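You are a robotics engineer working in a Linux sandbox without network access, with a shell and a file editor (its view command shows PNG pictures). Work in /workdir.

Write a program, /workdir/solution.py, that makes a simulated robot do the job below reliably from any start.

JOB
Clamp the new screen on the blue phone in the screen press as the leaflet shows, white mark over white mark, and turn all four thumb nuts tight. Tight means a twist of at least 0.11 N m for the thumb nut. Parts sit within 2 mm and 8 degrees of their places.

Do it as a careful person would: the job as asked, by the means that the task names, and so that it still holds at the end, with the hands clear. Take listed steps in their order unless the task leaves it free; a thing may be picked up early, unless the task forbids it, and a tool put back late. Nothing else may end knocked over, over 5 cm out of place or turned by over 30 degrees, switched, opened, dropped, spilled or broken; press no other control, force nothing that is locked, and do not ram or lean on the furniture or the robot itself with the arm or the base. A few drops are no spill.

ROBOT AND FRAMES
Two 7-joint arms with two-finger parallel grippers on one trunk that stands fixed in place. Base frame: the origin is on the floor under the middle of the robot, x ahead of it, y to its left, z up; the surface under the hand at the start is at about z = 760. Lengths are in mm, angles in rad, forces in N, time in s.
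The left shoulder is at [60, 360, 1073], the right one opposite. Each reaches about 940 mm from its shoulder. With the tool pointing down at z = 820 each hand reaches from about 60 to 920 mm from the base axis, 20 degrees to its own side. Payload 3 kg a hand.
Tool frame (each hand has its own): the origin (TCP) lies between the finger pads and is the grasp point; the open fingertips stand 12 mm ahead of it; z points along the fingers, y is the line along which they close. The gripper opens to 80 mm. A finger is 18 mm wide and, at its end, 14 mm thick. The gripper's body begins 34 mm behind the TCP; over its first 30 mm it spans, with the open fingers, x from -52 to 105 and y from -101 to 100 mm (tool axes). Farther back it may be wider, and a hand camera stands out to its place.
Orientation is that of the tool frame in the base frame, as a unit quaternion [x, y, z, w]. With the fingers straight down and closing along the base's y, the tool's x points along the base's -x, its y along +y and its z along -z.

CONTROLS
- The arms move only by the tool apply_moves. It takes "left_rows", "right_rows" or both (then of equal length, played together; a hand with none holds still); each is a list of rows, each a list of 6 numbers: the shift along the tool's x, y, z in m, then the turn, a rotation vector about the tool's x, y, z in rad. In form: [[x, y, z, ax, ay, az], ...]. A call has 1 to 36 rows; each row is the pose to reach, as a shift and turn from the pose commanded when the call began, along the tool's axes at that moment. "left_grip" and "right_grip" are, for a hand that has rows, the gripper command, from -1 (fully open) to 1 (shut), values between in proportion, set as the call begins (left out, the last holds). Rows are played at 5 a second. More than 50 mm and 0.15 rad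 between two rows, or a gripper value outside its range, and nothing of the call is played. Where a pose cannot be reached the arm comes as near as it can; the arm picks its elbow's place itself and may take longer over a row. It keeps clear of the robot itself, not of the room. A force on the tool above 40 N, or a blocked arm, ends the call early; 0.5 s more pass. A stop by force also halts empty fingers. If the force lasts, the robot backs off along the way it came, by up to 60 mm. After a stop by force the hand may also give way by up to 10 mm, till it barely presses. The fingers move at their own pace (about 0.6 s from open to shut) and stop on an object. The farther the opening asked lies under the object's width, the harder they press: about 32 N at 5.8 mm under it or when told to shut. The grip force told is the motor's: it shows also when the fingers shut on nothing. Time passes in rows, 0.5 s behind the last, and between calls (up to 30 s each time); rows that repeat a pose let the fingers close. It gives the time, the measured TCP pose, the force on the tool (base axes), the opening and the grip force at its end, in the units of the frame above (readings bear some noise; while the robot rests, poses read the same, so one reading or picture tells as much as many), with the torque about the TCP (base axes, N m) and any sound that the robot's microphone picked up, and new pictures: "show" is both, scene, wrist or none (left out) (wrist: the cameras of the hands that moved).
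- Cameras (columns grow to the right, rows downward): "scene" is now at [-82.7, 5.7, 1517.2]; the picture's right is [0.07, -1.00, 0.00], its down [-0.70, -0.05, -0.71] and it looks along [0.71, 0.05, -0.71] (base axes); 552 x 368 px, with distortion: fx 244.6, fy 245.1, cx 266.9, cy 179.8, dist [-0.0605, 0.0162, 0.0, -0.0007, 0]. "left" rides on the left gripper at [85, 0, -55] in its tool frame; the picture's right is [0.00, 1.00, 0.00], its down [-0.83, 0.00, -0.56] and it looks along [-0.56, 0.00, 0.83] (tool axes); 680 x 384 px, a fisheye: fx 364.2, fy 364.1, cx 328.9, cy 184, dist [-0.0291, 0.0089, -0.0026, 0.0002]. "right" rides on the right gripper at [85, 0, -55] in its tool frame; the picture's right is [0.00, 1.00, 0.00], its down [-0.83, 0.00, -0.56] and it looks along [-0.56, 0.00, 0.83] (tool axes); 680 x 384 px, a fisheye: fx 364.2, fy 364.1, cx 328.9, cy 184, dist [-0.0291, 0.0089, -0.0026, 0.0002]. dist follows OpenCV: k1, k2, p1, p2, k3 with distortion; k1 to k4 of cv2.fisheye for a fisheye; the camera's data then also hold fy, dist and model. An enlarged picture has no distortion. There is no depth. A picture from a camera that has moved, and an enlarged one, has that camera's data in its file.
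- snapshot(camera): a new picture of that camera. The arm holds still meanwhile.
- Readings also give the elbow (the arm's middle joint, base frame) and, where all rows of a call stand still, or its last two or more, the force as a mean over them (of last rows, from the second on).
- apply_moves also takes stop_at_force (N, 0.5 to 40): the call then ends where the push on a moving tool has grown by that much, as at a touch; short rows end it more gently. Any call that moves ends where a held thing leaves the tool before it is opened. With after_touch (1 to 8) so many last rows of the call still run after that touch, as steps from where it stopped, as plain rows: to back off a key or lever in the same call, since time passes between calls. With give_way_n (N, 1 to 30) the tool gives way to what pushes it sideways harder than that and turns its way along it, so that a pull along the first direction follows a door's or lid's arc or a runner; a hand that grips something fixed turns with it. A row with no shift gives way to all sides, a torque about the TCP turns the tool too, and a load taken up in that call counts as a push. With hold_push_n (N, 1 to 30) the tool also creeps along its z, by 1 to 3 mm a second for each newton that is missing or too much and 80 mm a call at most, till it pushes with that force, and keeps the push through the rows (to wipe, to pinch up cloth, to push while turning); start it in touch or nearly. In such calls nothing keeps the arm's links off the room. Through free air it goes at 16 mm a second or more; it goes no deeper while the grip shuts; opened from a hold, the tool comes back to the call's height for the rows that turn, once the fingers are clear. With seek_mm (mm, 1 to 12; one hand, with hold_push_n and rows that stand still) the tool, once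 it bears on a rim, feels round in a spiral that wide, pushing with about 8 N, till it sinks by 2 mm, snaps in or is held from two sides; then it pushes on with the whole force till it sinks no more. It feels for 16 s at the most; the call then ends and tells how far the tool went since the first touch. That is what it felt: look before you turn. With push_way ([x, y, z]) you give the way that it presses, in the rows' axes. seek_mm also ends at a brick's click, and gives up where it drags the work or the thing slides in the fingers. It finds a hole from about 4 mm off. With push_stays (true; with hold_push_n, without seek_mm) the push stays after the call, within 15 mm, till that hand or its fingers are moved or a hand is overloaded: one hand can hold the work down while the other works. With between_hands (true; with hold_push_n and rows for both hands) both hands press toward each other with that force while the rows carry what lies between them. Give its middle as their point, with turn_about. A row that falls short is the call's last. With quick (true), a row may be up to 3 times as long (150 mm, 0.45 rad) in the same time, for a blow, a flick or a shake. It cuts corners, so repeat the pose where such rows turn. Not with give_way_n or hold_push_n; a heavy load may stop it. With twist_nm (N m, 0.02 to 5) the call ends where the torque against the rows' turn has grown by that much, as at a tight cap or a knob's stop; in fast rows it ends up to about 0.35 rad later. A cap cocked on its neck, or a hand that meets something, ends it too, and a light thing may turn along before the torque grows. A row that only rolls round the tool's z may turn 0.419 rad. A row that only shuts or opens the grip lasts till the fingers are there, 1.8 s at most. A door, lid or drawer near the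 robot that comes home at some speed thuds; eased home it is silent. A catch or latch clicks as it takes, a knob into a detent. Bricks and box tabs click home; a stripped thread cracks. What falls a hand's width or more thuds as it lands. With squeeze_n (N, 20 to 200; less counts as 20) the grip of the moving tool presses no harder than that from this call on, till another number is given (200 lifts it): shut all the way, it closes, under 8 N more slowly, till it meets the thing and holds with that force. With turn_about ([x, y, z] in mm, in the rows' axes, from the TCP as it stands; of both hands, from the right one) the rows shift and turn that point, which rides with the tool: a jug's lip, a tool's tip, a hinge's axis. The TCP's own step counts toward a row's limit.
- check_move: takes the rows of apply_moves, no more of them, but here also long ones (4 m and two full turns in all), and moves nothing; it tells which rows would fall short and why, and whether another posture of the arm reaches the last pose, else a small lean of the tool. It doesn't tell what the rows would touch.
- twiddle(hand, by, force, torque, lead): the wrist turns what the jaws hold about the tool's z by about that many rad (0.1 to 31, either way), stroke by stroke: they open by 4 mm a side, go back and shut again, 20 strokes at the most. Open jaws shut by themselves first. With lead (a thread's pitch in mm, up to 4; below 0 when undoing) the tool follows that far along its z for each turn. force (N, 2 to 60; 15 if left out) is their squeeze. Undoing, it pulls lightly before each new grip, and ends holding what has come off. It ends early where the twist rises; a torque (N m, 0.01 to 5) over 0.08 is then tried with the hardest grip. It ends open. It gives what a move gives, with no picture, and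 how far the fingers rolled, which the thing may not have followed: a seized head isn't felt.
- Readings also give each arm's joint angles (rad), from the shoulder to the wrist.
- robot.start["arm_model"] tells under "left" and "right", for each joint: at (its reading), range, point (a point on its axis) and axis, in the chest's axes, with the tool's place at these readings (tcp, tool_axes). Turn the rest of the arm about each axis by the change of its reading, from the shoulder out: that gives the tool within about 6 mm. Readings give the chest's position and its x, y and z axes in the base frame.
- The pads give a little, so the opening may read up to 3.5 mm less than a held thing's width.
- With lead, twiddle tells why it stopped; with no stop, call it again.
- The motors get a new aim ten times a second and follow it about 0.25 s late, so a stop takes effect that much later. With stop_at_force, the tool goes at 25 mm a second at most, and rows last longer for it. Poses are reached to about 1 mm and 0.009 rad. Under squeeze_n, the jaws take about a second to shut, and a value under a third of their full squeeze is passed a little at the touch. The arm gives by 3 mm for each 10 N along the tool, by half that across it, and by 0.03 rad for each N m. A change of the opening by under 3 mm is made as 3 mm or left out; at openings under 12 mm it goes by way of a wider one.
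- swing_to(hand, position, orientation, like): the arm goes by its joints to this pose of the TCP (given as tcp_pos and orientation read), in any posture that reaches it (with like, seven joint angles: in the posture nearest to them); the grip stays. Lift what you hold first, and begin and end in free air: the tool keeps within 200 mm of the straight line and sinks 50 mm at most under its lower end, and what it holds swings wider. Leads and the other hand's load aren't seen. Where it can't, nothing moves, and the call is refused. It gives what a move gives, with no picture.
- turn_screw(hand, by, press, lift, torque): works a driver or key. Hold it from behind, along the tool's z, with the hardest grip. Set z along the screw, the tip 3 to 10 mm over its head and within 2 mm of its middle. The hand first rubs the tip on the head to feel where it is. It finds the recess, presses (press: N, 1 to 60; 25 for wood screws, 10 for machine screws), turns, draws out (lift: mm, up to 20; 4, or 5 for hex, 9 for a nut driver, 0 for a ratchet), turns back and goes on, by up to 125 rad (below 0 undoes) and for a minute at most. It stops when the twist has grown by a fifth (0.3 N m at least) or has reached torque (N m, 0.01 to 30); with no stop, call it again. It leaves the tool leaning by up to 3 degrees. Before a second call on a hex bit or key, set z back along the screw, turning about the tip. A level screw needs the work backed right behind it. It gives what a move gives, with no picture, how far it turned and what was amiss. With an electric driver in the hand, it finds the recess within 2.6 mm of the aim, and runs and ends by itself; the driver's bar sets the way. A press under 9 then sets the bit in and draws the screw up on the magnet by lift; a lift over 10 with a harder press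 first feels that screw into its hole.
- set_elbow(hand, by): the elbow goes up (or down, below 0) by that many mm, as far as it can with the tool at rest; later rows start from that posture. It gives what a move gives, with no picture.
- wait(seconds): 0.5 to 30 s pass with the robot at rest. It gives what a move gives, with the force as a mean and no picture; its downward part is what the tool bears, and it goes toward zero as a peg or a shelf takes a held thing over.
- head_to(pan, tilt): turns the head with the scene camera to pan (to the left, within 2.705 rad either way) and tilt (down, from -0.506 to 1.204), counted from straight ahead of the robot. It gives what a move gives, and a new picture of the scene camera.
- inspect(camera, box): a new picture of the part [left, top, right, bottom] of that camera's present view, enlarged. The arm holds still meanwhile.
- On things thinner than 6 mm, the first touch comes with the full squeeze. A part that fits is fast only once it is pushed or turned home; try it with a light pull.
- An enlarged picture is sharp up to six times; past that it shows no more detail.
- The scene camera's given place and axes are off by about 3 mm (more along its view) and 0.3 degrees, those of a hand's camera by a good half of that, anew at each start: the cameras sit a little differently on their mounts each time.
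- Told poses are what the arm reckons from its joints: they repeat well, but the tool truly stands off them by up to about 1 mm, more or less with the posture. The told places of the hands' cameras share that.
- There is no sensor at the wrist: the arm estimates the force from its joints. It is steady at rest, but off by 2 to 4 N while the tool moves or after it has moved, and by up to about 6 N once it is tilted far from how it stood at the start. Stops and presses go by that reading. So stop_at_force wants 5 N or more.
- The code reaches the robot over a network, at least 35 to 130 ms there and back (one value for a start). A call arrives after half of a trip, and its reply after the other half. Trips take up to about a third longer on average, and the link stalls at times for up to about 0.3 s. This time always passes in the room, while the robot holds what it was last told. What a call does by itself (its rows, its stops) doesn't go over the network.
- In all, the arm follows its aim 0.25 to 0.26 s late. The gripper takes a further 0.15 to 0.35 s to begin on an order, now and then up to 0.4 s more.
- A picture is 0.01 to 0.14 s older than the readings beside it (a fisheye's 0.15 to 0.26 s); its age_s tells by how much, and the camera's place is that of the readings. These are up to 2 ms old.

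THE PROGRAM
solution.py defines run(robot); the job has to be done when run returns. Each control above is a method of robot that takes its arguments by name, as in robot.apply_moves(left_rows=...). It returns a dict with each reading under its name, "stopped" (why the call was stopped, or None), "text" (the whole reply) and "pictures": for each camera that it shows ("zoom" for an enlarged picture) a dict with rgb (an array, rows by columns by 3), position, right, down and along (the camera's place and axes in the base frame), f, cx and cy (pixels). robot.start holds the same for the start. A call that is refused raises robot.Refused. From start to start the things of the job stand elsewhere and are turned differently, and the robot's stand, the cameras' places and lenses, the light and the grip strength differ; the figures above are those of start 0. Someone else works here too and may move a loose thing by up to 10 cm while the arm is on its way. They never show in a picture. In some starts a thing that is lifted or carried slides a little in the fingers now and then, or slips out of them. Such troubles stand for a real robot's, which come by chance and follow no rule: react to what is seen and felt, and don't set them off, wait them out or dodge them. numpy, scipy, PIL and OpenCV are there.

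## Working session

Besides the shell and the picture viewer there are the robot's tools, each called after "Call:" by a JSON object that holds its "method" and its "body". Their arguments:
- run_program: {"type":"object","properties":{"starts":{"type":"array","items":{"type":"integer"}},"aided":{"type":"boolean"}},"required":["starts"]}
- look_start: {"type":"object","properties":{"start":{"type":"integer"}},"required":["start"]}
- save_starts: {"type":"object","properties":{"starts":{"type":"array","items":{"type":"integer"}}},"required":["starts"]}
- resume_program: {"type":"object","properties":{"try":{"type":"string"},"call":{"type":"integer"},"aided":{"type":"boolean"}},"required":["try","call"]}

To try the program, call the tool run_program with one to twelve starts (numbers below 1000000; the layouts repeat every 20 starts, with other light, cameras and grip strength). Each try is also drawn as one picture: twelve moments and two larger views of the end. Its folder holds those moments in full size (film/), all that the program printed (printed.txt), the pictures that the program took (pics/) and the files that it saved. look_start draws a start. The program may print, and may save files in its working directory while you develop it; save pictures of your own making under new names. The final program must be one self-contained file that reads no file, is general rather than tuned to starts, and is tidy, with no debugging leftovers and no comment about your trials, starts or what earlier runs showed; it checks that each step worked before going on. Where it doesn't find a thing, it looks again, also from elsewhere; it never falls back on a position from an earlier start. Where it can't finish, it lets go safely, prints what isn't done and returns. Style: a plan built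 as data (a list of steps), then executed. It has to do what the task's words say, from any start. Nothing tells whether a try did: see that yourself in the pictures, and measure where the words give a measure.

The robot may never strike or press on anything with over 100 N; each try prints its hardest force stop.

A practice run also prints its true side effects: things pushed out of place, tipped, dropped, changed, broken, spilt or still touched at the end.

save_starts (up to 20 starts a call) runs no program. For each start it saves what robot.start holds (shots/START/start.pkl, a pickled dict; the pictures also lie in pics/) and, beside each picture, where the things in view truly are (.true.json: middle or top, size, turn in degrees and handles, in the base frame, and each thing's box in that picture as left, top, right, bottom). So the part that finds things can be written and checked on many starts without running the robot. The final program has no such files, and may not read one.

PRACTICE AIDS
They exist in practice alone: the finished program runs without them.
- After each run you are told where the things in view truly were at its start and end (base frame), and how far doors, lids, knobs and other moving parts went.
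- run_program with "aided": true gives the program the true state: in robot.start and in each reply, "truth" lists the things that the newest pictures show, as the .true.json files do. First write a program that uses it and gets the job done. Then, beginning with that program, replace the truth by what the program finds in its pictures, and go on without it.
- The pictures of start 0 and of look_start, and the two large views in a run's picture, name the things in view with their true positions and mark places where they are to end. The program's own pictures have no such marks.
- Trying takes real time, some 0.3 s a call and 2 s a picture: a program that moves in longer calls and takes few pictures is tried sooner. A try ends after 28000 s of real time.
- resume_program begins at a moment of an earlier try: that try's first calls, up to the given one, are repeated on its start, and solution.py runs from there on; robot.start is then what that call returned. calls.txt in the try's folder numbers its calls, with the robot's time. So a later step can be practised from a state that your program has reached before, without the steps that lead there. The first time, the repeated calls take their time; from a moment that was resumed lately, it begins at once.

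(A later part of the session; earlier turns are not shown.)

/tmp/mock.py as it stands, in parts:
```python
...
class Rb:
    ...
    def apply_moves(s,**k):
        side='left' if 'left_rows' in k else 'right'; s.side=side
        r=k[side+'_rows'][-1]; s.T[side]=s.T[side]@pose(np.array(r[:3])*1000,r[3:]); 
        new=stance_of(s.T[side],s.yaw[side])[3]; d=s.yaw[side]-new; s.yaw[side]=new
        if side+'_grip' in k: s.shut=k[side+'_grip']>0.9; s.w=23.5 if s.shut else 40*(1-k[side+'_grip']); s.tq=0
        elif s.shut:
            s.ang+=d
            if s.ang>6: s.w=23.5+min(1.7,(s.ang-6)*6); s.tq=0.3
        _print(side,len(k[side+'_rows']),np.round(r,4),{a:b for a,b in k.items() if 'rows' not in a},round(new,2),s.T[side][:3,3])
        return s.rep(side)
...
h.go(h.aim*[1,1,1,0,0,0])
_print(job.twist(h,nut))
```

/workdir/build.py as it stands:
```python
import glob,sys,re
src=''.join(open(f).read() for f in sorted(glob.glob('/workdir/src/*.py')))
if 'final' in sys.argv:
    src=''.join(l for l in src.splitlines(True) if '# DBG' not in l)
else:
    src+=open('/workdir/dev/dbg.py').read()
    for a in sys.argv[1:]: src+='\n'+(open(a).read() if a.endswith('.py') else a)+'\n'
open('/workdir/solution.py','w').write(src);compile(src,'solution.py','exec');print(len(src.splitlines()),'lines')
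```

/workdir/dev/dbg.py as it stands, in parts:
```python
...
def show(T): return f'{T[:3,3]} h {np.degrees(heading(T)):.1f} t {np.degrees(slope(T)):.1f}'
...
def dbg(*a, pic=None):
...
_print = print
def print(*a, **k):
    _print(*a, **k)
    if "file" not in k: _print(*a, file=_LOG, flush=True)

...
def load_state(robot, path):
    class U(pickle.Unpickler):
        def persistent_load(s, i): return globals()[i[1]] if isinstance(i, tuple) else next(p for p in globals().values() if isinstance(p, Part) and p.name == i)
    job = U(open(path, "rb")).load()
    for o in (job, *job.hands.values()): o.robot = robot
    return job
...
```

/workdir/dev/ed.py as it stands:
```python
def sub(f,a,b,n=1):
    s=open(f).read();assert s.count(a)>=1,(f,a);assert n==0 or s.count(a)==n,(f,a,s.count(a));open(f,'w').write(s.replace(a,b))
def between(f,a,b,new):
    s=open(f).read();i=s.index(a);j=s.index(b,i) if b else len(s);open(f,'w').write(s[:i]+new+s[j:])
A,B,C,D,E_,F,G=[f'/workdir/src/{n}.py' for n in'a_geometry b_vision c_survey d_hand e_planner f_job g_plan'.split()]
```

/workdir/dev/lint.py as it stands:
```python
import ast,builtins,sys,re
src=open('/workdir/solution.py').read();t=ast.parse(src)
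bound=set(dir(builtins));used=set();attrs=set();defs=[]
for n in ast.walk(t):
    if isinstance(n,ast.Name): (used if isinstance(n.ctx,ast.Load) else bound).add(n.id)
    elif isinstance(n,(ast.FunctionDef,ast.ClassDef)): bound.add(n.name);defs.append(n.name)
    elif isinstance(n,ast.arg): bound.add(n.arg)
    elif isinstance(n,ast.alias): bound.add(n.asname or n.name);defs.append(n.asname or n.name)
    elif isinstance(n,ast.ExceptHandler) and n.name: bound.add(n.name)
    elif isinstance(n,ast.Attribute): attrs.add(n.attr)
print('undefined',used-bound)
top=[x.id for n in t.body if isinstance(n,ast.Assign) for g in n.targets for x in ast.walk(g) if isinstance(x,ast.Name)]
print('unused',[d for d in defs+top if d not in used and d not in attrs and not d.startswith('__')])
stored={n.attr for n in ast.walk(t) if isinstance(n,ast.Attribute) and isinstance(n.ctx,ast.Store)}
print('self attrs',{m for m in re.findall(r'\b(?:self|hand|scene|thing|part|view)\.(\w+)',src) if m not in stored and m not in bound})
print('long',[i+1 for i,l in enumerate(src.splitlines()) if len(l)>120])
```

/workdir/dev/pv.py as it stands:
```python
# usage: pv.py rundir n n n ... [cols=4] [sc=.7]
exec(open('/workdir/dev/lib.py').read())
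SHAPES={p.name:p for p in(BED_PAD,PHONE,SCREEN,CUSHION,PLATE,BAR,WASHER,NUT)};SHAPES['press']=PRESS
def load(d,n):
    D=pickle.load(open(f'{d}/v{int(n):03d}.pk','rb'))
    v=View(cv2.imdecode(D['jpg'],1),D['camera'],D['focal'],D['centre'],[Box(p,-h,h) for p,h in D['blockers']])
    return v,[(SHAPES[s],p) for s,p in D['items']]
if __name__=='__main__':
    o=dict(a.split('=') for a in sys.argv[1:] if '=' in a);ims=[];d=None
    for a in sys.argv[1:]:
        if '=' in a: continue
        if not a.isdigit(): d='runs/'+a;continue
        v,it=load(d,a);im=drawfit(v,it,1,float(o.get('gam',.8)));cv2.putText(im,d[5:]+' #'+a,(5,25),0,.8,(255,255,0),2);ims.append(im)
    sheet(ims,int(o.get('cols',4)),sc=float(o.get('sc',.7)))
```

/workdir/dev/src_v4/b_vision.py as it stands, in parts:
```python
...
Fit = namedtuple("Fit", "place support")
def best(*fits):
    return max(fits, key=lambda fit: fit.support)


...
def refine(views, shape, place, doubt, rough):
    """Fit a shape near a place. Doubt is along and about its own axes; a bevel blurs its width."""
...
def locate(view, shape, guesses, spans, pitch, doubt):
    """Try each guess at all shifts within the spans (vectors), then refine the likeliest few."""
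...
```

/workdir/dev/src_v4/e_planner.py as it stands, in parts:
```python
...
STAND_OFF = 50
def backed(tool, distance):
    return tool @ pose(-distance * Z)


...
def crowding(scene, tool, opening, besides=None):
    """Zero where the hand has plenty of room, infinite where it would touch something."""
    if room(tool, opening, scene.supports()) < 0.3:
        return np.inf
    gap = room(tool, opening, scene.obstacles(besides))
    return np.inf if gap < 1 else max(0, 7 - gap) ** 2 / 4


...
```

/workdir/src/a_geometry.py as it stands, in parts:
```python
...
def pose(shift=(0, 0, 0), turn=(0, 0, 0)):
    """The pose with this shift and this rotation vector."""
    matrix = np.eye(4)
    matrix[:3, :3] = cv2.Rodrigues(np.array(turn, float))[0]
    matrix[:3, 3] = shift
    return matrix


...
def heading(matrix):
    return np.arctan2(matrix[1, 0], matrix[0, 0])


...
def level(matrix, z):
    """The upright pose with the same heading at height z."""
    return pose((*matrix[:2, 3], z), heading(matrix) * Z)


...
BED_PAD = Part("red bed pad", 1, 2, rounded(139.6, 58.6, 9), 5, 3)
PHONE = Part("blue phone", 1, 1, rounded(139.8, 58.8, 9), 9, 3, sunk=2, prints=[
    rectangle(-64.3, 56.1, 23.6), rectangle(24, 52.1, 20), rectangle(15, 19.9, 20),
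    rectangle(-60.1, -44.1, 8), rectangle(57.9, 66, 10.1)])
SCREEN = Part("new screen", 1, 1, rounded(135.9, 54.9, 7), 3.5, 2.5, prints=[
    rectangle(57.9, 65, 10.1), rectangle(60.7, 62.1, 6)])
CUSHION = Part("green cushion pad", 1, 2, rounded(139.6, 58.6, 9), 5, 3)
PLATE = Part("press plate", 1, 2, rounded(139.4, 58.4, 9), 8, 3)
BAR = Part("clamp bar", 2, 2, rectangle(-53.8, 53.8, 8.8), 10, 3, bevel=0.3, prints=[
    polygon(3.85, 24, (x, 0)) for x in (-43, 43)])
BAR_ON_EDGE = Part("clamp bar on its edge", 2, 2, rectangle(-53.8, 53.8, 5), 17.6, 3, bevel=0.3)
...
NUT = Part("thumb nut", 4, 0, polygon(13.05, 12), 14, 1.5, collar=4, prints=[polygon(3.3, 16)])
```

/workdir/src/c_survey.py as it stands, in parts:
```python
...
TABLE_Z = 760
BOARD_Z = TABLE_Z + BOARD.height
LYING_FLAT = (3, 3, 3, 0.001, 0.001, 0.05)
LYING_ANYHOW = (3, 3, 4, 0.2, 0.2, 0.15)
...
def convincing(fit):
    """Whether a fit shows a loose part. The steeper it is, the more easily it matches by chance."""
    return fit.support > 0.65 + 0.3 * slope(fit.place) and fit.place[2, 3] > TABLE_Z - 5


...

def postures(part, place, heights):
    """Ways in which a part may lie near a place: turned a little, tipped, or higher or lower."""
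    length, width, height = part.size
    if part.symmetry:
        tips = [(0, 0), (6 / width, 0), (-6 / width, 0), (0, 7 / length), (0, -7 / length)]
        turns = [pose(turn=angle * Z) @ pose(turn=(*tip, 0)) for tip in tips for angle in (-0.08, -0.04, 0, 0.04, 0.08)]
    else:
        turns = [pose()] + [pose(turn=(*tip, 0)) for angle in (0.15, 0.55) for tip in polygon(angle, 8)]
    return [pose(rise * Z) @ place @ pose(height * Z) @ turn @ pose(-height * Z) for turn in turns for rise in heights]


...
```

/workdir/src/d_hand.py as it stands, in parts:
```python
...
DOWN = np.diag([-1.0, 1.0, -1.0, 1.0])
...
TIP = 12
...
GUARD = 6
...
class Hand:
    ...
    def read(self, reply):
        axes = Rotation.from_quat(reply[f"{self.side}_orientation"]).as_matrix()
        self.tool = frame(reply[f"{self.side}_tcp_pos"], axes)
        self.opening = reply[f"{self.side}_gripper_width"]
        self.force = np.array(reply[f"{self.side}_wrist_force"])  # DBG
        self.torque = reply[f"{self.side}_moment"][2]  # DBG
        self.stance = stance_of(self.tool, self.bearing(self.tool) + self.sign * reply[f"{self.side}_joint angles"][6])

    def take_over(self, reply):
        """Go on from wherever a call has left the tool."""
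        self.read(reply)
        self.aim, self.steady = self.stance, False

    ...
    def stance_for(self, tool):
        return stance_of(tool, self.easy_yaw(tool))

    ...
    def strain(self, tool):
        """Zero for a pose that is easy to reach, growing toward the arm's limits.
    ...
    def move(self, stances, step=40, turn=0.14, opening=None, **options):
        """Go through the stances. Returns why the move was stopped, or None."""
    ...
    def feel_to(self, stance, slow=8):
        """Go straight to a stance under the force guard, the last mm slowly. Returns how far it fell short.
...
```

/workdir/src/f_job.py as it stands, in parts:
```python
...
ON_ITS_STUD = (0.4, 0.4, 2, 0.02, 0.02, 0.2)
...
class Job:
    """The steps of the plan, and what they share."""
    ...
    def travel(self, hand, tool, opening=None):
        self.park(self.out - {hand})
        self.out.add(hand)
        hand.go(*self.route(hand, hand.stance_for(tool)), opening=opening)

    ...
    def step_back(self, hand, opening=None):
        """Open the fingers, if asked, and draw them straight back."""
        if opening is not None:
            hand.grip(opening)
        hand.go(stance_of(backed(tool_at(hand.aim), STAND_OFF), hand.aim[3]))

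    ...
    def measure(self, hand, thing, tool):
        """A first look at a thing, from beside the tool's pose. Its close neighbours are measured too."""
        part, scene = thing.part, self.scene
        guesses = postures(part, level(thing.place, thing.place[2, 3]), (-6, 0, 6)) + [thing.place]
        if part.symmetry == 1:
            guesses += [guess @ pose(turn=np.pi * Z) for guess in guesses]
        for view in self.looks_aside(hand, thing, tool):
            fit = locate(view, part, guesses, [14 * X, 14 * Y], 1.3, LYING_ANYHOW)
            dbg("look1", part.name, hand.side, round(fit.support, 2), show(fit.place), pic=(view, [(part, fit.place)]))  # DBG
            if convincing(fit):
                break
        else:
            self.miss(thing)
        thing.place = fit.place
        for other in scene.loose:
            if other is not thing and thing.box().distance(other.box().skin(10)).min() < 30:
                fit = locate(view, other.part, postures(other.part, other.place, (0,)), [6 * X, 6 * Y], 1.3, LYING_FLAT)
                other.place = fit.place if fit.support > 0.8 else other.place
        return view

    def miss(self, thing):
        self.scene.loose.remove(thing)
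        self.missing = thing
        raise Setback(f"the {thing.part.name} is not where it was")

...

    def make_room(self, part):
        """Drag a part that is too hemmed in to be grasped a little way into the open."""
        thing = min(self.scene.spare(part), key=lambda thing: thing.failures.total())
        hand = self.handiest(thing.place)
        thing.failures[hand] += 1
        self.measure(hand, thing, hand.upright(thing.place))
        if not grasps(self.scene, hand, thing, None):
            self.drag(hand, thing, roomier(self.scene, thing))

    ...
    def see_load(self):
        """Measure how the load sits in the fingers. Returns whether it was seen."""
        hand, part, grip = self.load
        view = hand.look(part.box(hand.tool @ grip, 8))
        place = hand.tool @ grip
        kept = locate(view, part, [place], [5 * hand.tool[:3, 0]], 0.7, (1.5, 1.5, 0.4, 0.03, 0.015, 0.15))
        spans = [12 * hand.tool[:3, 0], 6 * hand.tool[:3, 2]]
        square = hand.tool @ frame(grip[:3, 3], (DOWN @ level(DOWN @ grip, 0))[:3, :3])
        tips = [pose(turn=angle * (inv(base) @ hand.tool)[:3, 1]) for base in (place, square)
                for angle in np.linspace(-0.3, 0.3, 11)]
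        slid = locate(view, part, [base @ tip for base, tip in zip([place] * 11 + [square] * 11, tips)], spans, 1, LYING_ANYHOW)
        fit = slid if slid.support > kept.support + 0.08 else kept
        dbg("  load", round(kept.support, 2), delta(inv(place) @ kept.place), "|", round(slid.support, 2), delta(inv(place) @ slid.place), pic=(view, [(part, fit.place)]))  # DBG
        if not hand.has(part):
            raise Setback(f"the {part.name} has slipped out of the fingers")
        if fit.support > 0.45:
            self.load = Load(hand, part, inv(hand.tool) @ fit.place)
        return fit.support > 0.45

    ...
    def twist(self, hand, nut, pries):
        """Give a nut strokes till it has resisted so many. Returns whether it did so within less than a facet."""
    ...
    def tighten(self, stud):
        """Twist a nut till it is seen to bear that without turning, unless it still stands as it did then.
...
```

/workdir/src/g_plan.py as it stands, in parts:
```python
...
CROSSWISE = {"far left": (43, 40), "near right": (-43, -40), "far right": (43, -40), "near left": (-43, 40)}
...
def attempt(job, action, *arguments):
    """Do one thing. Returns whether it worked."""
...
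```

View /workdir/pics/a.png

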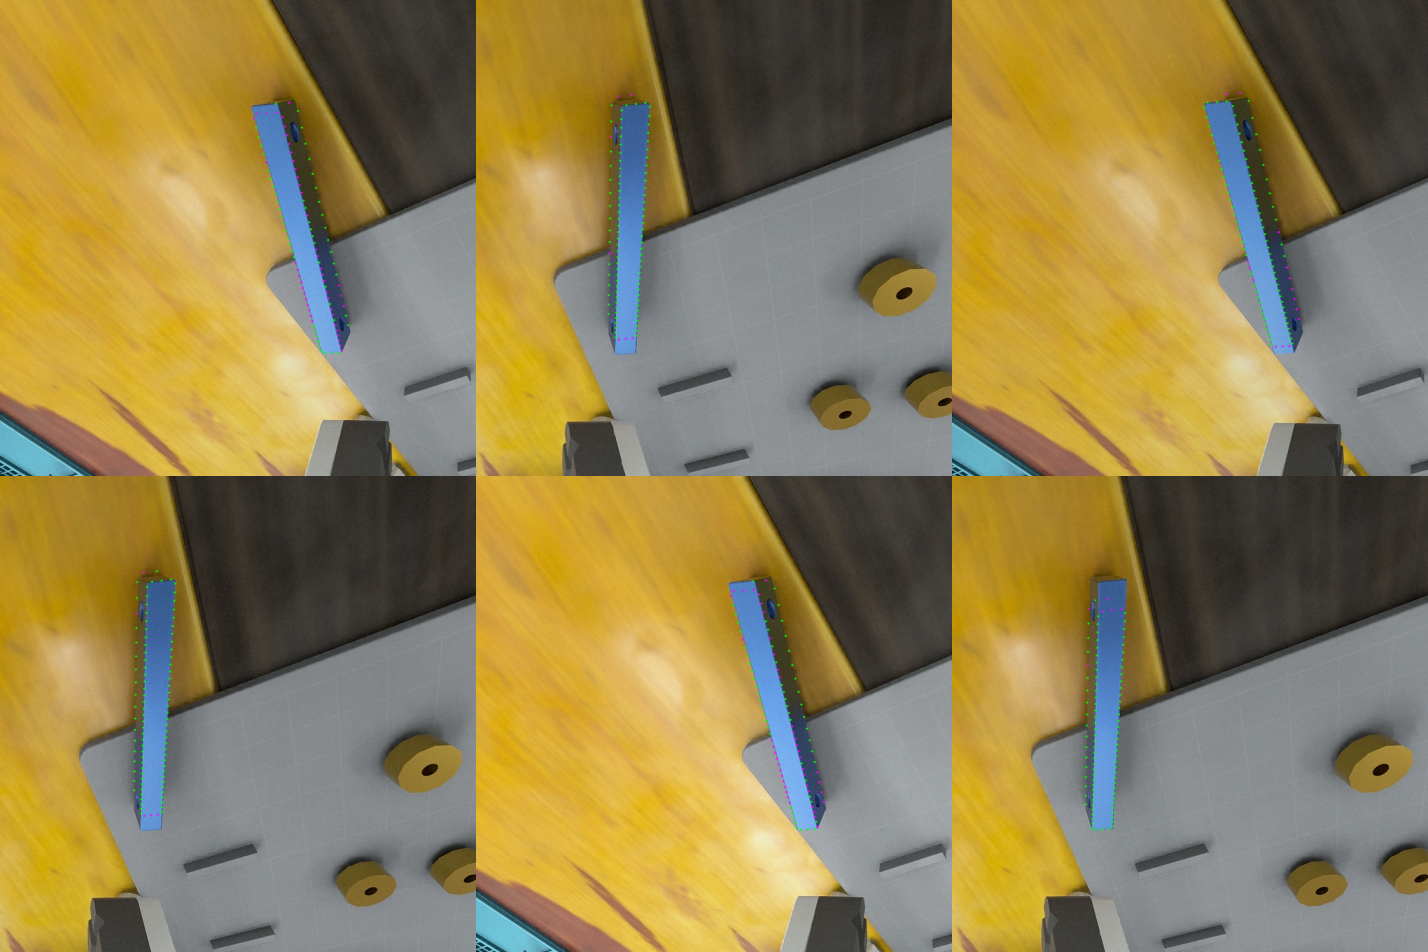

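```bash
cd /workdir && cat > /tmp/e3.py <<'EOF'
exec(open('dev/ed.py').read())
sub(C,'''def postures(part, place, heights):''','''def find_on_edge(views, near):
    """The fit of a bar that stands on its narrow side, close to a place."""
    guesses = [level(near, z) @ pose(turn=angle * Z) for z in (TABLE_Z, BOARD_Z) for angle in np.arange(-3, 4) * 0.04]
    places = [locate(view, BAR_ON_EDGE, guesses, [16 * X, 16 * Y], 1.3, LYING_FLAT).place for view in views]
    return best(*(refine(views, BAR_ON_EDGE, place, (3, 3, 4, 0.01, 0.1, 0.05), 4) for place in places))


def postures(part, place, heights):''')
sub(F,'''        part, scene = thing.part, self.scene
        guesses = postures(part, level(thing.place''','''        part, scene, views = thing.part, self.scene, []
        guesses = postures(part, level(thing.place''')
sub(F,'''            if convincing(fit):
                break
        else:
            self.miss(thing)
''','''            if convincing(fit):
                break
            views.append(view)
        else:
            if part is BAR and views and (fit := find_on_edge(views, thing.place)).support > 0.8:
                self.topple(hand, thing, fit.place)
            self.miss(thing)
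''')
sub(F,'''    def make_room(self, part):''','''    def topple(self, hand, thing, place):
        """Tip a bar over that stands on its narrow side: the shut fingers sweep across it, toward the roomier side."""
        waist = level(place, place[2, 3] + 10 + TIP)
        sweeps = [[waist @ pose((0, side * y, z), angle * Z) @ DOWN for y, z in ((-17, 0), (3, 8), (25, 0))]
                  for side, angle in product((-1, 1), (-np.pi / 2, np.pi / 2))]

        def effort(tools):
            return hand.strain(tools[0]) + sum(min(crowding(self.scene, tool, 0, thing), 50) for tool in tools)

        start, end, _ = min(sweeps, key=effort)
        dbg("topple", show(place), hand.stance_for(start), hand.stance_for(end))  # DBG
        self.travel(hand, backed(start, STAND_OFF), opening=0)
        if hand.feel_to(hand.stance_for(start)) < 1.5:
            hand.move([hand.stance_for(end)], step=3, stop_at_force=2 * GUARD)
        self.step_back(hand)

    def make_room(self, part):''')
EOF
python3 /tmp/e3.py && python3 build.py && cat > /tmp/t.py <<'EOF'
import sys; sys.argv=sys.argv[:1]
__name__='x'
exec(open('/workdir/dev/pv.py').read())
for n in (42,48,54,58):
    v,it=load('/workdir/runs/040_start53',n); v2,_=load('/workdir/runs/040_start53',n+1)
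    f=find_on_edge([v,v2],it[0][1])
    print(n,round(f.support,2),show(f.place))
EOF
python3 /tmp/t.py
```

```text
1742 lines
42 0.98 [ 603.81 -397.35  765.65] h 71.6 tilt 5.6
48 0.95 [ 603.85 -397.38  765.17] h 71.5 tilt 5.3
54 0.97 [ 603.61 -397.19  765.53] h 71.5 tilt 5.7
58 0.97 [ 603.57 -397.39  766.06] h 71.5 tilt 5.2
```

```bash
cd /workdir && cat > /tmp/r.py <<'EOF'
RESUME = True
def resumed(robot):
    global FIRST, PLAN
    FIRST, name = (9, "040_start53") if robot.start["clock"] < 300 else (11, "040_start65")
    PLAN = PLAN[:FIRST + 1]
    job = load_state(robot, f"/workdir/runs/{name}/state{FIRST:02d}.pk")
    job.tight = set()
    for h in job.hands.values():
        h.tangled = False; h.easy_joints = [0.25, -0.058, 0.091, 2.096, 0.005, 1.103, 0.337]
        if FIRST == 11: h.take_over(robot.start)
    if FIRST == 11:
        attempt(job, Job.recover); attempt(job, Job.recover)
    return job
EOF
python3 build.py /tmp/r.py; sed -n '210,214p' runs/040_start53/calls.txt | cut -c1-150
```

```text
1757 lines
210 291.0 s apply_moves
211 292.1 s wait
212 292.2 s inspect
213 296.5 s apply_moves
214 299.0 s apply_moves
```

Call:
{"method": "resume_program", "body": {"try": "040_start65", "call": 256}}

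```text
start 65: the program ran to its end; ended at 397 s after 35 calls; force stops 0; side effects: none; picture: runs/041_start65/film.png
truly, at the start (base frame, mm): bed pad middle [641.0, 285.0, 775.0], turned -90.0 degrees; screenless phone middle [555.0, 285.0, 771.0], turned -90.0 degrees; new screen middle [469.0, 285.0, 775.0], turned -90.0 degrees; cushion pad middle [641.0, -105.0, 775.0], turned -90.0 degrees; press plate middle [555.0, -105.0, 770.0], turned -90.0 degrees; clamp bar middle [527.0, 413.0, 771.0], turned -45.0 degrees; clamp bar middle [560.0, -232.0, 771.0], turned 51.0 degrees; thick washer middle [417.0, 373.0, 767.0], turned 22.0 degrees; thick washer middle [428.0, 81.0, 769.0], turned 149.0 degrees; thick washer middle [407.0, 176.0, 763.0], turned -162.0 degrees; thick washer middle [481.0, -76.0, 769.0], turned -28.0 degrees; thumb nut middle [666.0, 417.0, 773.0], turned -156.0 degrees; thumb nut middle [412.0, -111.0, 769.0], turned 93.0 degrees; thumb nut middle [412.0, 263.0, 768.0], turned 154.0 degrees; thumb nut middle [452.0, -188.0, 773.0], turned -69.0 degrees; screen press middle [617.0, 90.0, 801.0], turned -90.0 degrees
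truly, at the end (base frame, mm): bed pad middle [617.0, 90.0, 784.0], turned -90.0 degrees; screenless phone middle [617.0, 90.0, 792.0], turned -90.0 degrees; new screen middle [618.0, 90.0, 797.0], turned -90.0 degrees; cushion pad middle [617.0, 90.0, 801.0], turned -90.0 degrees; press plate middle [617.0, 90.0, 808.0], turned -90.0 degrees; clamp bar middle [616.0, 50.0, 816.0], turned -90.0 degrees; clamp bar middle [617.0, 131.0, 817.0], turned 90.0 degrees; thick washer middle [574.0, 50.0, 823.0], turned 22.0 degrees; thick washer middle [428.0, 81.0, 769.0], turned 149.0 degrees; thick washer middle [659.0, 130.0, 826.0], turned -158.0 degrees; thick washer middle [481.0, -76.0, 769.0], turned -28.0 degrees; thumb nut middle [666.0, 417.0, 773.0], turned -156.0 degrees; thumb nut middle [412.0, -111.0, 769.0], turned 93.0 degrees; thumb nut middle [412.0, 263.0, 768.0], turned 155.0 degrees; thumb nut middle [452.0, -188.0, 773.0], turned -69.0 degrees; picture frame strut middle [625.0, -576.0, 798.0], turned to 0.0 degrees (shut -88.0, open 0.0)
truly, parts that move: picture frame strut turns from -88 (shut) to 0 (open) degrees: 0 at the start, 0 to 0 on the way, 0 at the end
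Setback: the left arm was stopped: the pose is out of reach.
The screen is clamped and all four nuts are tight.
```

```bash
cd /workdir; d=$(ls -d runs/* | tail -1); echo $d; cut -c1-200 $d/log.txt; grep -v inspect $d/replies.txt | cut -c1-330 | head -30
```

```text
runs/041_start65
Setback: the left arm was stopped: the pose is out of reach.
survey 0.85 0.64 ['b nut', 'b nut', 'b nut', 'b nut', 'asher', 'asher', 'asher'] 
== 11 lay the near right washer call 10 clock 352.8 
look1 washer left 0.96 [417.92 374.08 765.95] h 0.0 t 36.0 #1
look2 0.86 [418.29 373.97 764.75] h -0.2 t 34.9 #2
grasp [415.11 373.85 777.47   0.     0.01  -0.21] 28.06 hold [ 4.67  0.   12.25  0.    0.    0.4 ] room 12.0 
gripped 16.2 [ 2.  -1.  -0.4] 
  load 0.6 [ 0.91  0.37 -0.52] [ 0.5 -0.4 -0.1] | 0.87 [0.57 0.37 0.53] [-0.1 -1.9  0. ] #3
  press 0.74 [617.4   89.7  766.32] h -0.2 t 0.0 #4
  hover [ 0.5  -0.95 -0.62] [ 1.79  1.21 33.39] 
  down 0.0 [0.39 0.11 0.94] [-2.1 -1.2 -0.4] 
check 0.89 [-0.94 -0.22 -0.09] [-0.  -0.1  0.1] 0.1 #5
        
The screen is clamped and all four nuts are tight.
1 apply_moves {'left_rows': (3, array([-13.88,  37.96, -84.33,  -0.02,   0.24,   0.03]))} 345.6 [388.  400.  965.9] [ 1.1  0.1 -0.6] 29.0 [-2.33  0.25  2.29  2.51  2.85 -0.57 -2.92] left hand out of reach, approached as far as the arm can: row 1 (row 1: joint 5, 6 at its end (1 is at the shoulder); short by 31.0 mm and 0.087 rad
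2 apply_moves {'left_rows': (3, array([-13.88,  37.86, -84.32,  -0.02,   0.24,   0.03]))} 346.3 [387.9 401.  965.7] [ 1.3  0.1 -0.5] 29.0 [-2.32  0.25  2.29  2.51  2.85 -0.57 -2.92] left hand out of reach, approached as far as the arm can: row 1 (row 1: joint 5, 6 at its end (1 is at the shoulder); short by 31.0 mm and 0.087 rad
3 swing_to {'hand': 'left', 'position': [380, 440, 1050], 'orientation': [0.0, 1.0, 0.0, 0.0], 'like': [0.25, -0.058, 0.091, 2.096, 0.005, 1.103, 0.337]} 351.7 [ 380.2  439.8 1050.4] [-0.1 -0.8 -0.1] 29.0 [-0.37 -0.68  0.12  2.75  0.09  1.07 -0.32] 
4 head_to {'pan': 0, 'tilt': 0.9} 352.8 
11 apply_moves {'left_rows': (5, array([-35.45, -12.28, 160.24,   0.  ,  -0.  ,  -0.  ])), 'left_grip': 0.2985} 366.2 [415.5 426.9 889.7] [-0.2 -1.  -0.4] 29.0 [-0.36 -0.19  0.2   2.84  0.08  0.48 -0.24] 
12 wait {'seconds': 0.5} 367.3 
14 check_move {'left_rows': (2, array([  0.67, -53.58, 111.37,   0.  ,  -0.23,   0.  ]))} None every row is in reach
15 apply_moves {'left_rows': (3, array([ 11.96, -53.56,  62.66,   0.  ,  -0.23,   0.  ])), 'left_grip': 0.2985} 370.4 [404.5 373.3 829.2] [ 3.  -0.5  0.1] 29.0 [-0.41  0.1   0.65  2.86  1.29 -0.12 -1.07] 
16 wait {'seconds': 0.5} 371.4 
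18 check_move {'left_rows': (2, array([-0.26, -0.19, 51.19, -0.01,  0.02,  0.  ]))} None every row is in reach
19 apply_moves {'left_rows': (1, array([-1.04, -0.54, 11.2 , -0.01,  0.02,  0.  ])), 'left_grip': 0.2985} 373.3 [406.9 373.6 816.1] [ 0.7 -0.6 -1.3] 29.0 [-0.32  0.16  0.55  2.84  1.28 -0.14 -1.07] 
20 apply_moves {'left_rows': (12, array([-0.,  0., 40.,  0., -0.,  0.])), 'stop_at_force': 6} 376.3 [415.7 373.6 777.8] [ 2.2 -1.2 -0.1] 29.0 [-0.69  0.48  0.84  2.78  1.11 -0.41 -1.05] 
21 apply_moves {'left_rows': (2, array([-0.,  0.,  0.,  0., -0.,  0.])), 'squeeze_n': 20, 'left_grip': 1.0} 378.1 [415.7 373.5 777.9] [ 2.  -1.  -0.4] 16.2 [-0.69  0.48  0.84  2.78  1.11 -0.41 -1.05] 
22 wait {'seconds': 0.5} 379.2 
23 apply_moves {'left_rows': (2, array([  0.,   0., -50.,   0.,   0.,  -0.]))} 380.5 [405.1 373.4 825.7] [ 1.1 -1.3  0.2] 15.9 [-0.09  0.09  0.3   2.89  1.09 -0.08 -0.88] 
24 apply_moves {'left_rows': (14, array([-176.08, -323.28,    2.25,    0.01,    0.61,    0.01]))} 384.7 [579.9  50.2 859.2] [-1.2 -2.2  0.4] 15.9 [ 0.12  0.68  0.43  1.68 -0.08  1.18  0.55] 
25 wait {'seconds': 0.5} 385.8 
28 apply_moves {'left_rows': (1, array([-0.7 , -0.95,  0.38, -0.  ,  0.03, -0.  ]))} 386.9 [580.5  50.5 858.2] [-1.7 -2.3  0.4] 15.9 [ 0.12  0.7   0.43  1.65 -0.07  1.22  0.55] 
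29 apply_moves {'left_rows': (8, array([-8.67,  0.01, 18.79, -0.  ,  0.  ,  0.  ])), 'stop_at_force': 6} 389.1 [579.8  49.6 838.1] [-2.1 -1.2 -0.4] 15.9 [ 0.13  0.73  0.42  1.65 -0.08  1.19  0.55] 
30 apply_moves {'left_rows': (2, array([-0., -0., -0.,  0.,  0.,  0.])), 'squeeze_n': 20, 'left_grip': 0.34850000000000003} 390.3 [580.8  49.6 837.8] [-2.  -1.3 -0.1] 26.1 [ 0.13  0.74  0.42  1.65 -0.08  1.19  0.55] 
31 wait {'seconds': 0.5} 391.3 
32 apply_moves {'left_rows': (2, array([ -0.,   0., -50.,  -0.,  -0.,  -0.]))} 392.3 [601.   49.9 883.6] [-1.9 -1.7 -2.1] 26.1 [ 0.13  0.71  0.42  1.55 -0.07  1.31  0.54] 
33 wait {'seconds': 0.5} 393.3 
35 apply_moves {'left_rows': (13, array([270.05, 390.39, -60.66,  -0.  ,  -0.43,   0.  ]))} 396.7 [ 379.9  440.1 1049.8] [ 0.  -2.  -0.8] 26.1 [-0.33 -0.68  0.08  2.76  0.06  1.07 -0.3 ] 
```

Call:
{"method": "resume_program", "body": {"try": "040_start53", "call": 212}}

```text
start 53: the program ran to its end; ended at 364 s after 42 calls; force stops 0; side effects: none; picture: runs/042_start53/film.png
truly, at the start (base frame, mm): bed pad middle [591.0, 135.0, 775.0], turned -90.0 degrees; screenless phone middle [505.0, 135.0, 771.0], turned -90.0 degrees; new screen middle [419.0, 135.0, 775.0], turned -90.0 degrees; cushion pad middle [591.0, -255.0, 775.0], turned -90.0 degrees; press plate middle [397.0, -237.0, 770.0], turned 99.0 degrees; clamp bar middle [507.0, 245.0, 771.0], turned -98.0 degrees; clamp bar middle [596.0, -391.0, 771.0], turned -3.0 degrees; thick washer middle [416.0, 248.0, 769.0], turned -162.0 degrees; thick washer middle [430.0, 35.0, 769.0], turned 18.0 degrees; thick washer middle [483.0, 14.0, 769.0], turned -112.0 degrees; thick washer middle [647.0, -274.0, 766.0], turned 1.0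 degrees; thumb nut middle [472.0, -238.0, 773.0], turned -170.0 degrees; thumb nut middle [496.0, -325.0, 773.0], turned -6.0 degrees; thumb nut middle [521.0, -249.0, 773.0], turned -154.0 degrees; thumb nut middle [411.0, -368.0, 773.0], turned -141.0 degrees; job board middle [505.0, -60.0, 766.0], turned -90.0 degrees
truly, at the end (base frame, mm): bed pad middle [567.0, -60.0, 784.0], turned -90.0 degrees; screenless phone middle [567.0, -60.0, 792.0], turned -90.0 degrees; new screen middle [568.0, -59.0, 797.0], turned -90.0 degrees; cushion pad middle [567.0, -60.0, 801.0], turned -90.0 degrees; press plate middle [567.0, -59.0, 808.0], turned 90.0 degrees; clamp bar middle [567.0, -100.0, 817.0], turned -90.0 degrees; clamp bar middle [567.0, -20.0, 817.0], turned -90.0 degrees; thick washer middle [416.0, 248.0, 769.0], turned -162.0 degrees; thick washer middle [430.0, 35.0, 769.0], turned 18.0 degrees; thick washer middle [483.0, 14.0, 769.0], turned -112.0 degrees; thick washer middle [648.0, -274.0, 766.0], turned 1.0 degrees; thumb nut middle [472.0, -238.0, 773.0], turned -170.0 degrees; thumb nut middle [496.0, -325.0, 773.0], turned -6.0 degrees; thumb nut middle [521.0, -249.0, 773.0], turned -154.0 degrees; thumb nut middle [411.0, -368.0, 773.0], turned -141.0 degrees; picture frame strut middle [575.0, -726.0, 798.0], turned to 0.0 degrees (shut -88.0, open 0.0)
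truly, parts that move: picture frame strut turns from -88 (shut) to 0 (open) degrees: 0 at the start, 0 to 0 on the way, 0 at the end
Setback: the clamp bar is not where it was.
The screen is clamped and all four nuts are tight.
```

```bash
cd /workdir; d=$(ls -d runs/* | tail -1); echo $d; grep -v "^scan.*False" $d/log.txt | cut -c1-200 ; for d in runs/040_start* runs/039_start*; do echo $d $(grep -h "^Setback" $d/log.txt | cut -c10-60 | uniq -c | head -5| tr '\n' ' '); done
```

```text
runs/042_start53
== 9 lay the left bar call 0 clock 292.2 
look1 clamp bar right 0.55 [ 607.11 -397.61  756.83] h 70.3 t 2.0 #1
look1 clamp bar right 0.5 [ 606.85 -397.18  760.65] h 71.9 t 24.7 #2
topple [ 603.85 -397.33  765.05] h 71.5 t 5.4 [ 587.73 -391.94  787.05   -0.32    0.     -0.  ] [ 606.7  -398.28  795.05   -0.32    0.     -0.  ] 
Setback: the clamp bar is not where it was.
scan clamp bar 0.96 [ 617.95 -402.28  764.2 ] h 69.5 t 5.8 True #3
look1 clamp bar right 0.99 [ 616.28 -402.36  765.67] h 68.9 t 4.8 #6
look2 0.93 [ 616.81 -401.96  764.5 ] h 69.2 t 5.8 #7
grasp [ 616.82 -403.29  777.63    1.21    0.1     0.  ] 27.6 hold [ 0.   0.  13.2  0.  -0.   0. ] room 12.0 
gripped 17.4 [ 1.8 -1.4  0.5] 
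  load 0.91 [-0.05 -0.04  0.25] [-0.4  0.  -0.2] | 0.91 [-0.22 -0.1   0.41] [-0.8  0.1 -0.2] #8
  press 0.95 [567.27 -58.93 766.06] h -0.1 t 0.3 #9
  hover [ 0.22  0.01 -0.09] [ 1.69  8.99 -4.17] 
  down 0.0 [ 0.22  0.09 -0.14] [ 1.9 -1.6  2.6] 
check 0.9 [-0.53  0.01  0.54] [ 0.1 -0.5  0. ] 1.04 #10
        
The screen is clamped and all four nuts are tight.
runs/040_start50 1 the fingers missed the thumb nut.
runs/040_start51 1 the clamp bar is not where it was. 2 the thumb nuts do not stay tight.
runs/040_start53 1 the right arm was stopped: stopped in row 4 (right 5 the clamp bar is not where it was.
runs/040_start56 1 the right arm was stopped: stopped in row 7 (right 1 the left arm was stopped: stopped in row 2 (left ha 1 the green cushion pad has slipped out of the finger 1 the press plate is not where it was. 1 the press plate does not go into its seat.
runs/040_start59 1 the fingers missed the clamp bar.
runs/040_start60 1 the thumb nut does not go into its seat. 2 the thumb nuts do not stay tight.
runs/040_start62 1 the left arm was stopped: stopped in row 8 (left ha
runs/040_start63 1 the left arm was stopped: stopped in row 2 (left ha
runs/040_start64 1 the right arm was stopped: stopped in row 2 (right 1 the fingers find no room at the press plate. 1 the fingers missed the washer. 6 the left arm was stopped: the pose is out of reach.
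runs/040_start65 1 the left arm was stopped: stopped in row 8 (left ha 1 the fingers met something on the way to the washer. 5 the left arm was stopped: the pose is out of reach.
runs/040_start66
runs/040_start67 1 the left arm was stopped: stopped in row 2 (left ha 2 the thumb nut is not where it was.
runs/039_start50 1 the thumb nuts do not get tight.
runs/039_start51 1 the clamp bar is not where it was.
runs/039_start52 1 a thumb nut could not be turned: it turns too hard, 2 the thumb nuts do not get tight.
runs/039_start53 1 the thumb nuts do not get tight.
runs/039_start54
runs/039_start55
runs/039_start56 5 no red bed pad can be grasped.
runs/039_start57 1 the right arm was stopped: stopped in row 2 (right 1 the press plate is not where it was. 1 the right arm was stopped: stopped in row 2 (right
runs/039_start58 1 the left arm was stopped: stopped in row 2 (left ha 2 a thumb nut could not be turned: it turns too hard,
runs/039_start59 1 the clamp bar is not where it was. 1 no clamp bar can be grasped. 2 the clamp bar is not where it was. 1 no clamp bar can be grasped. 1 the clamp bar is not where it was.
runs/039_start60 1 a thumb nut could not be turned: it turns too hard, 5 the thumb nuts do not get tight.
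runs/039_start61 1 the thumb nuts do not get tight.
```

```bash
cd /workdir && python3 build.py final && python3 dev/lint.py && awk 'length>120{print FILENAME": "FNR": "$0}' solution.py
```

```text
1641 lines
undefined set()
unused ['run']
self attrs set()
long [425, 914, 1345]
solution.py: 425: FLAT_PARTS = {BED_PAD: 0.2, PHONE: 0.3, SCREEN: 0.15, CUSHION: 0.2, PLATE: 0}  # with the share of edges that hardly show
solution.py: 914:                 drawback = abs(shift) * (0.12 if part.symmetry else 1) + 25 * abs(lean) + 10 * abs(pitch) + 0.7 * abs(rise)
solution.py: 1345:         slid = locate(view, part, [base @ tip for base, tip in zip([place] * 11 + [square] * 11, tips)], spans, 1, LYING_ANYHOW)
```

```bash
cd /workdir && cat > /tmp/e4.py <<'EOF'
exec(open('dev/ed.py').read())
sub(C,'''FLAT_PARTS = {BED_PAD: 0.2, PHONE: 0.3, SCREEN: 0.15, CUSHION: 0.2, PLATE: 0}  # with the share of edges that hardly show
''','''# The flat parts, each with the share of its edges that hardly show from the head.
FLAT_PARTS = {BED_PAD: 0.2, PHONE: 0.3, SCREEN: 0.15, CUSHION: 0.2, PLATE: 0}
''')
sub(E_,'''                drawback = abs(shift) * (0.12 if part.symmetry else 1) + 25 * abs(lean) + 10 * abs(pitch) + 0.7 * abs(rise)
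''','''                drawback = np.abs([shift, lean, pitch, rise]) @ (0.12 if part.symmetry else 1, 25, 10, 0.7)
''')
sub(F,'''        tips = [pose(turn=angle * (inv(base) @ hand.tool)[:3, 1]) for base in (place, square)
                for angle in np.linspace(-0.3, 0.3, 11)]
        slid = locate(view, part, [base @ tip for base, tip in zip([place] * 11 + [square] * 11, tips)], spans, 1, LYING_ANYHOW)
''','''        tipped = [base @ pose(turn=angle * (inv(base) @ hand.tool)[:3, 1])
                  for base in (place, square) for angle in np.linspace(-0.3, 0.3, 11)]
        slid = locate(view, part, tipped, spans, 1, LYING_ANYHOW)
''')
EOF
python3 /tmp/e4.py && python3 build.py final && python3 dev/lint.py && python3 build.py && cat > /tmp/mock2.py <<'EOF'
s=open('/tmp/mock.py').read().replace('_print(job.twist(h,nut))','''
for x in job.hands.values(): x.tangled=False
_print(job.twist(h,nut,2)); _print(job.twist(h,nut,2))
job.tight=set()
job.see_nut=lambda stud: h
job.tighten((-43,40)); _print(job.tight); job.tighten((-43,40))
_print(attempt(job,Job.confirm,[(-43,40)],200), attempt(job,Job.confirm,list(CROSSWISE.values()),200)); _print(len(PLAN))
''').replace("        _print(side,len(k","        0 and _print(side,len(k")
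exec(s)
EOF
python3 /tmp/mock2.py; cat /tmp/log.txt | cut -c1-150; cat > /tmp/t.py <<'EOF'
import sys; sys.argv=sys.argv[:1]
__name__='x'
exec(open('/workdir/dev/pv.py').read())
import re,time
# see_nut convergence and press_in on logged pictures
d='/workdir/runs/040_start51'
L=[l for l in open(d+'/log.txt') if l.startswith('nut (43, -40)')][-12:]
t=time.time()
for l in L:
    v,it=load(d,l.split('#')[1]); p=it[0][1]; f=Fit(p,0)
    for _ in range(4): f=refine([v],NUT,f.place,ON_ITS_STUD,0.7)
    print(round(np.degrees(heading(p))%30,1),round(np.degrees(heading(f.place))%30,1),round(f.support,2),(f.place-p)[:3,3])
print((time.time()-t)/12)
EOF
python3 /tmp/t.py
```

```text
1642 lines
undefined set()
unused ['run']
self attrs set()
long []
1743 lines
[523.88 -20.03 896.8   -0.28   0.     0.  ] -0.2770029638318088
False
True
  twist 90.0 False held 0 w 23.5 23.5 23.5 23.5 23.5 23.5 23.5 23.5 23.5 23.5 yaw -60.9 [524.25 -18.47 847.75] 0 
  twist 90.0 True held 0.3 w 23.5 23.5 23.5 23.5 23.5 23.5 23.5 23.5 24.349555921538748 24.349555921538748 yaw -60.9 [524.25 -18.47 847.5 ] 0 
  twist 11.2 True held 0.3 w 23.5 25.2 25.2 yaw 26.2 [524.25 -18.47 847.46] 0 
  twist 11.2 True held 0.3 w 23.5 25.2 25.2 yaw 31.5 [524.06 -18.92 847.79] 0 
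  twist 11.2 True held 0.3 w 23.5 25.2 25.2 yaw 36.8 [524.06 -18.92 847.76] 0 
11.8 7.4 0.98 [0.08 0.15 0.15]
13.2 7.4 0.98 [0.11 0.1  0.09]
7.6 7.4 0.98 [0.05 0.12 0.12]
6.2 7.3 0.98 [0.11 0.08 0.07]
11.0 7.2 0.98 [0.08 0.08 0.12]
7.5 7.3 0.99 [0.1  0.08 0.06]
13.3 7.3 0.98 [0.11 0.11 0.13]
6.2 7.1 0.99 [0.08 0.14 0.11]
10.5 7.4 0.94 [0.08 0.11 0.11]
12.2 7.0 0.98 [0.06 0.14 0.14]
6.6 7.4 0.96 [0.07 0.12 0.09]
6.0 7.2 0.95 [0.09 0.11 0.1 ]
0.07178123792012532Traceback (most recent call last):
  File "/tmp/mock2.py", line 9, in <module>
    exec(s)
    ~~~~^^^
  File "<string>", line 30, in <module>
  File "<string>", line 1578, in tighten
AttributeError: 'Thing' object has no attribute 'proved'
```

```bash
cd /workdir && sed -i "s/^job.tight=set()/job.tight=set(); nut.proved=None/" /tmp/mock2.py && python3 /tmp/mock2.py
```

```text
[523.88 -20.03 896.8   -0.28   0.     0.  ] -0.2770029638318088
False
True
{(-43, 40)}
Setback: a thumb nut does not stay tight.
True False
47
```

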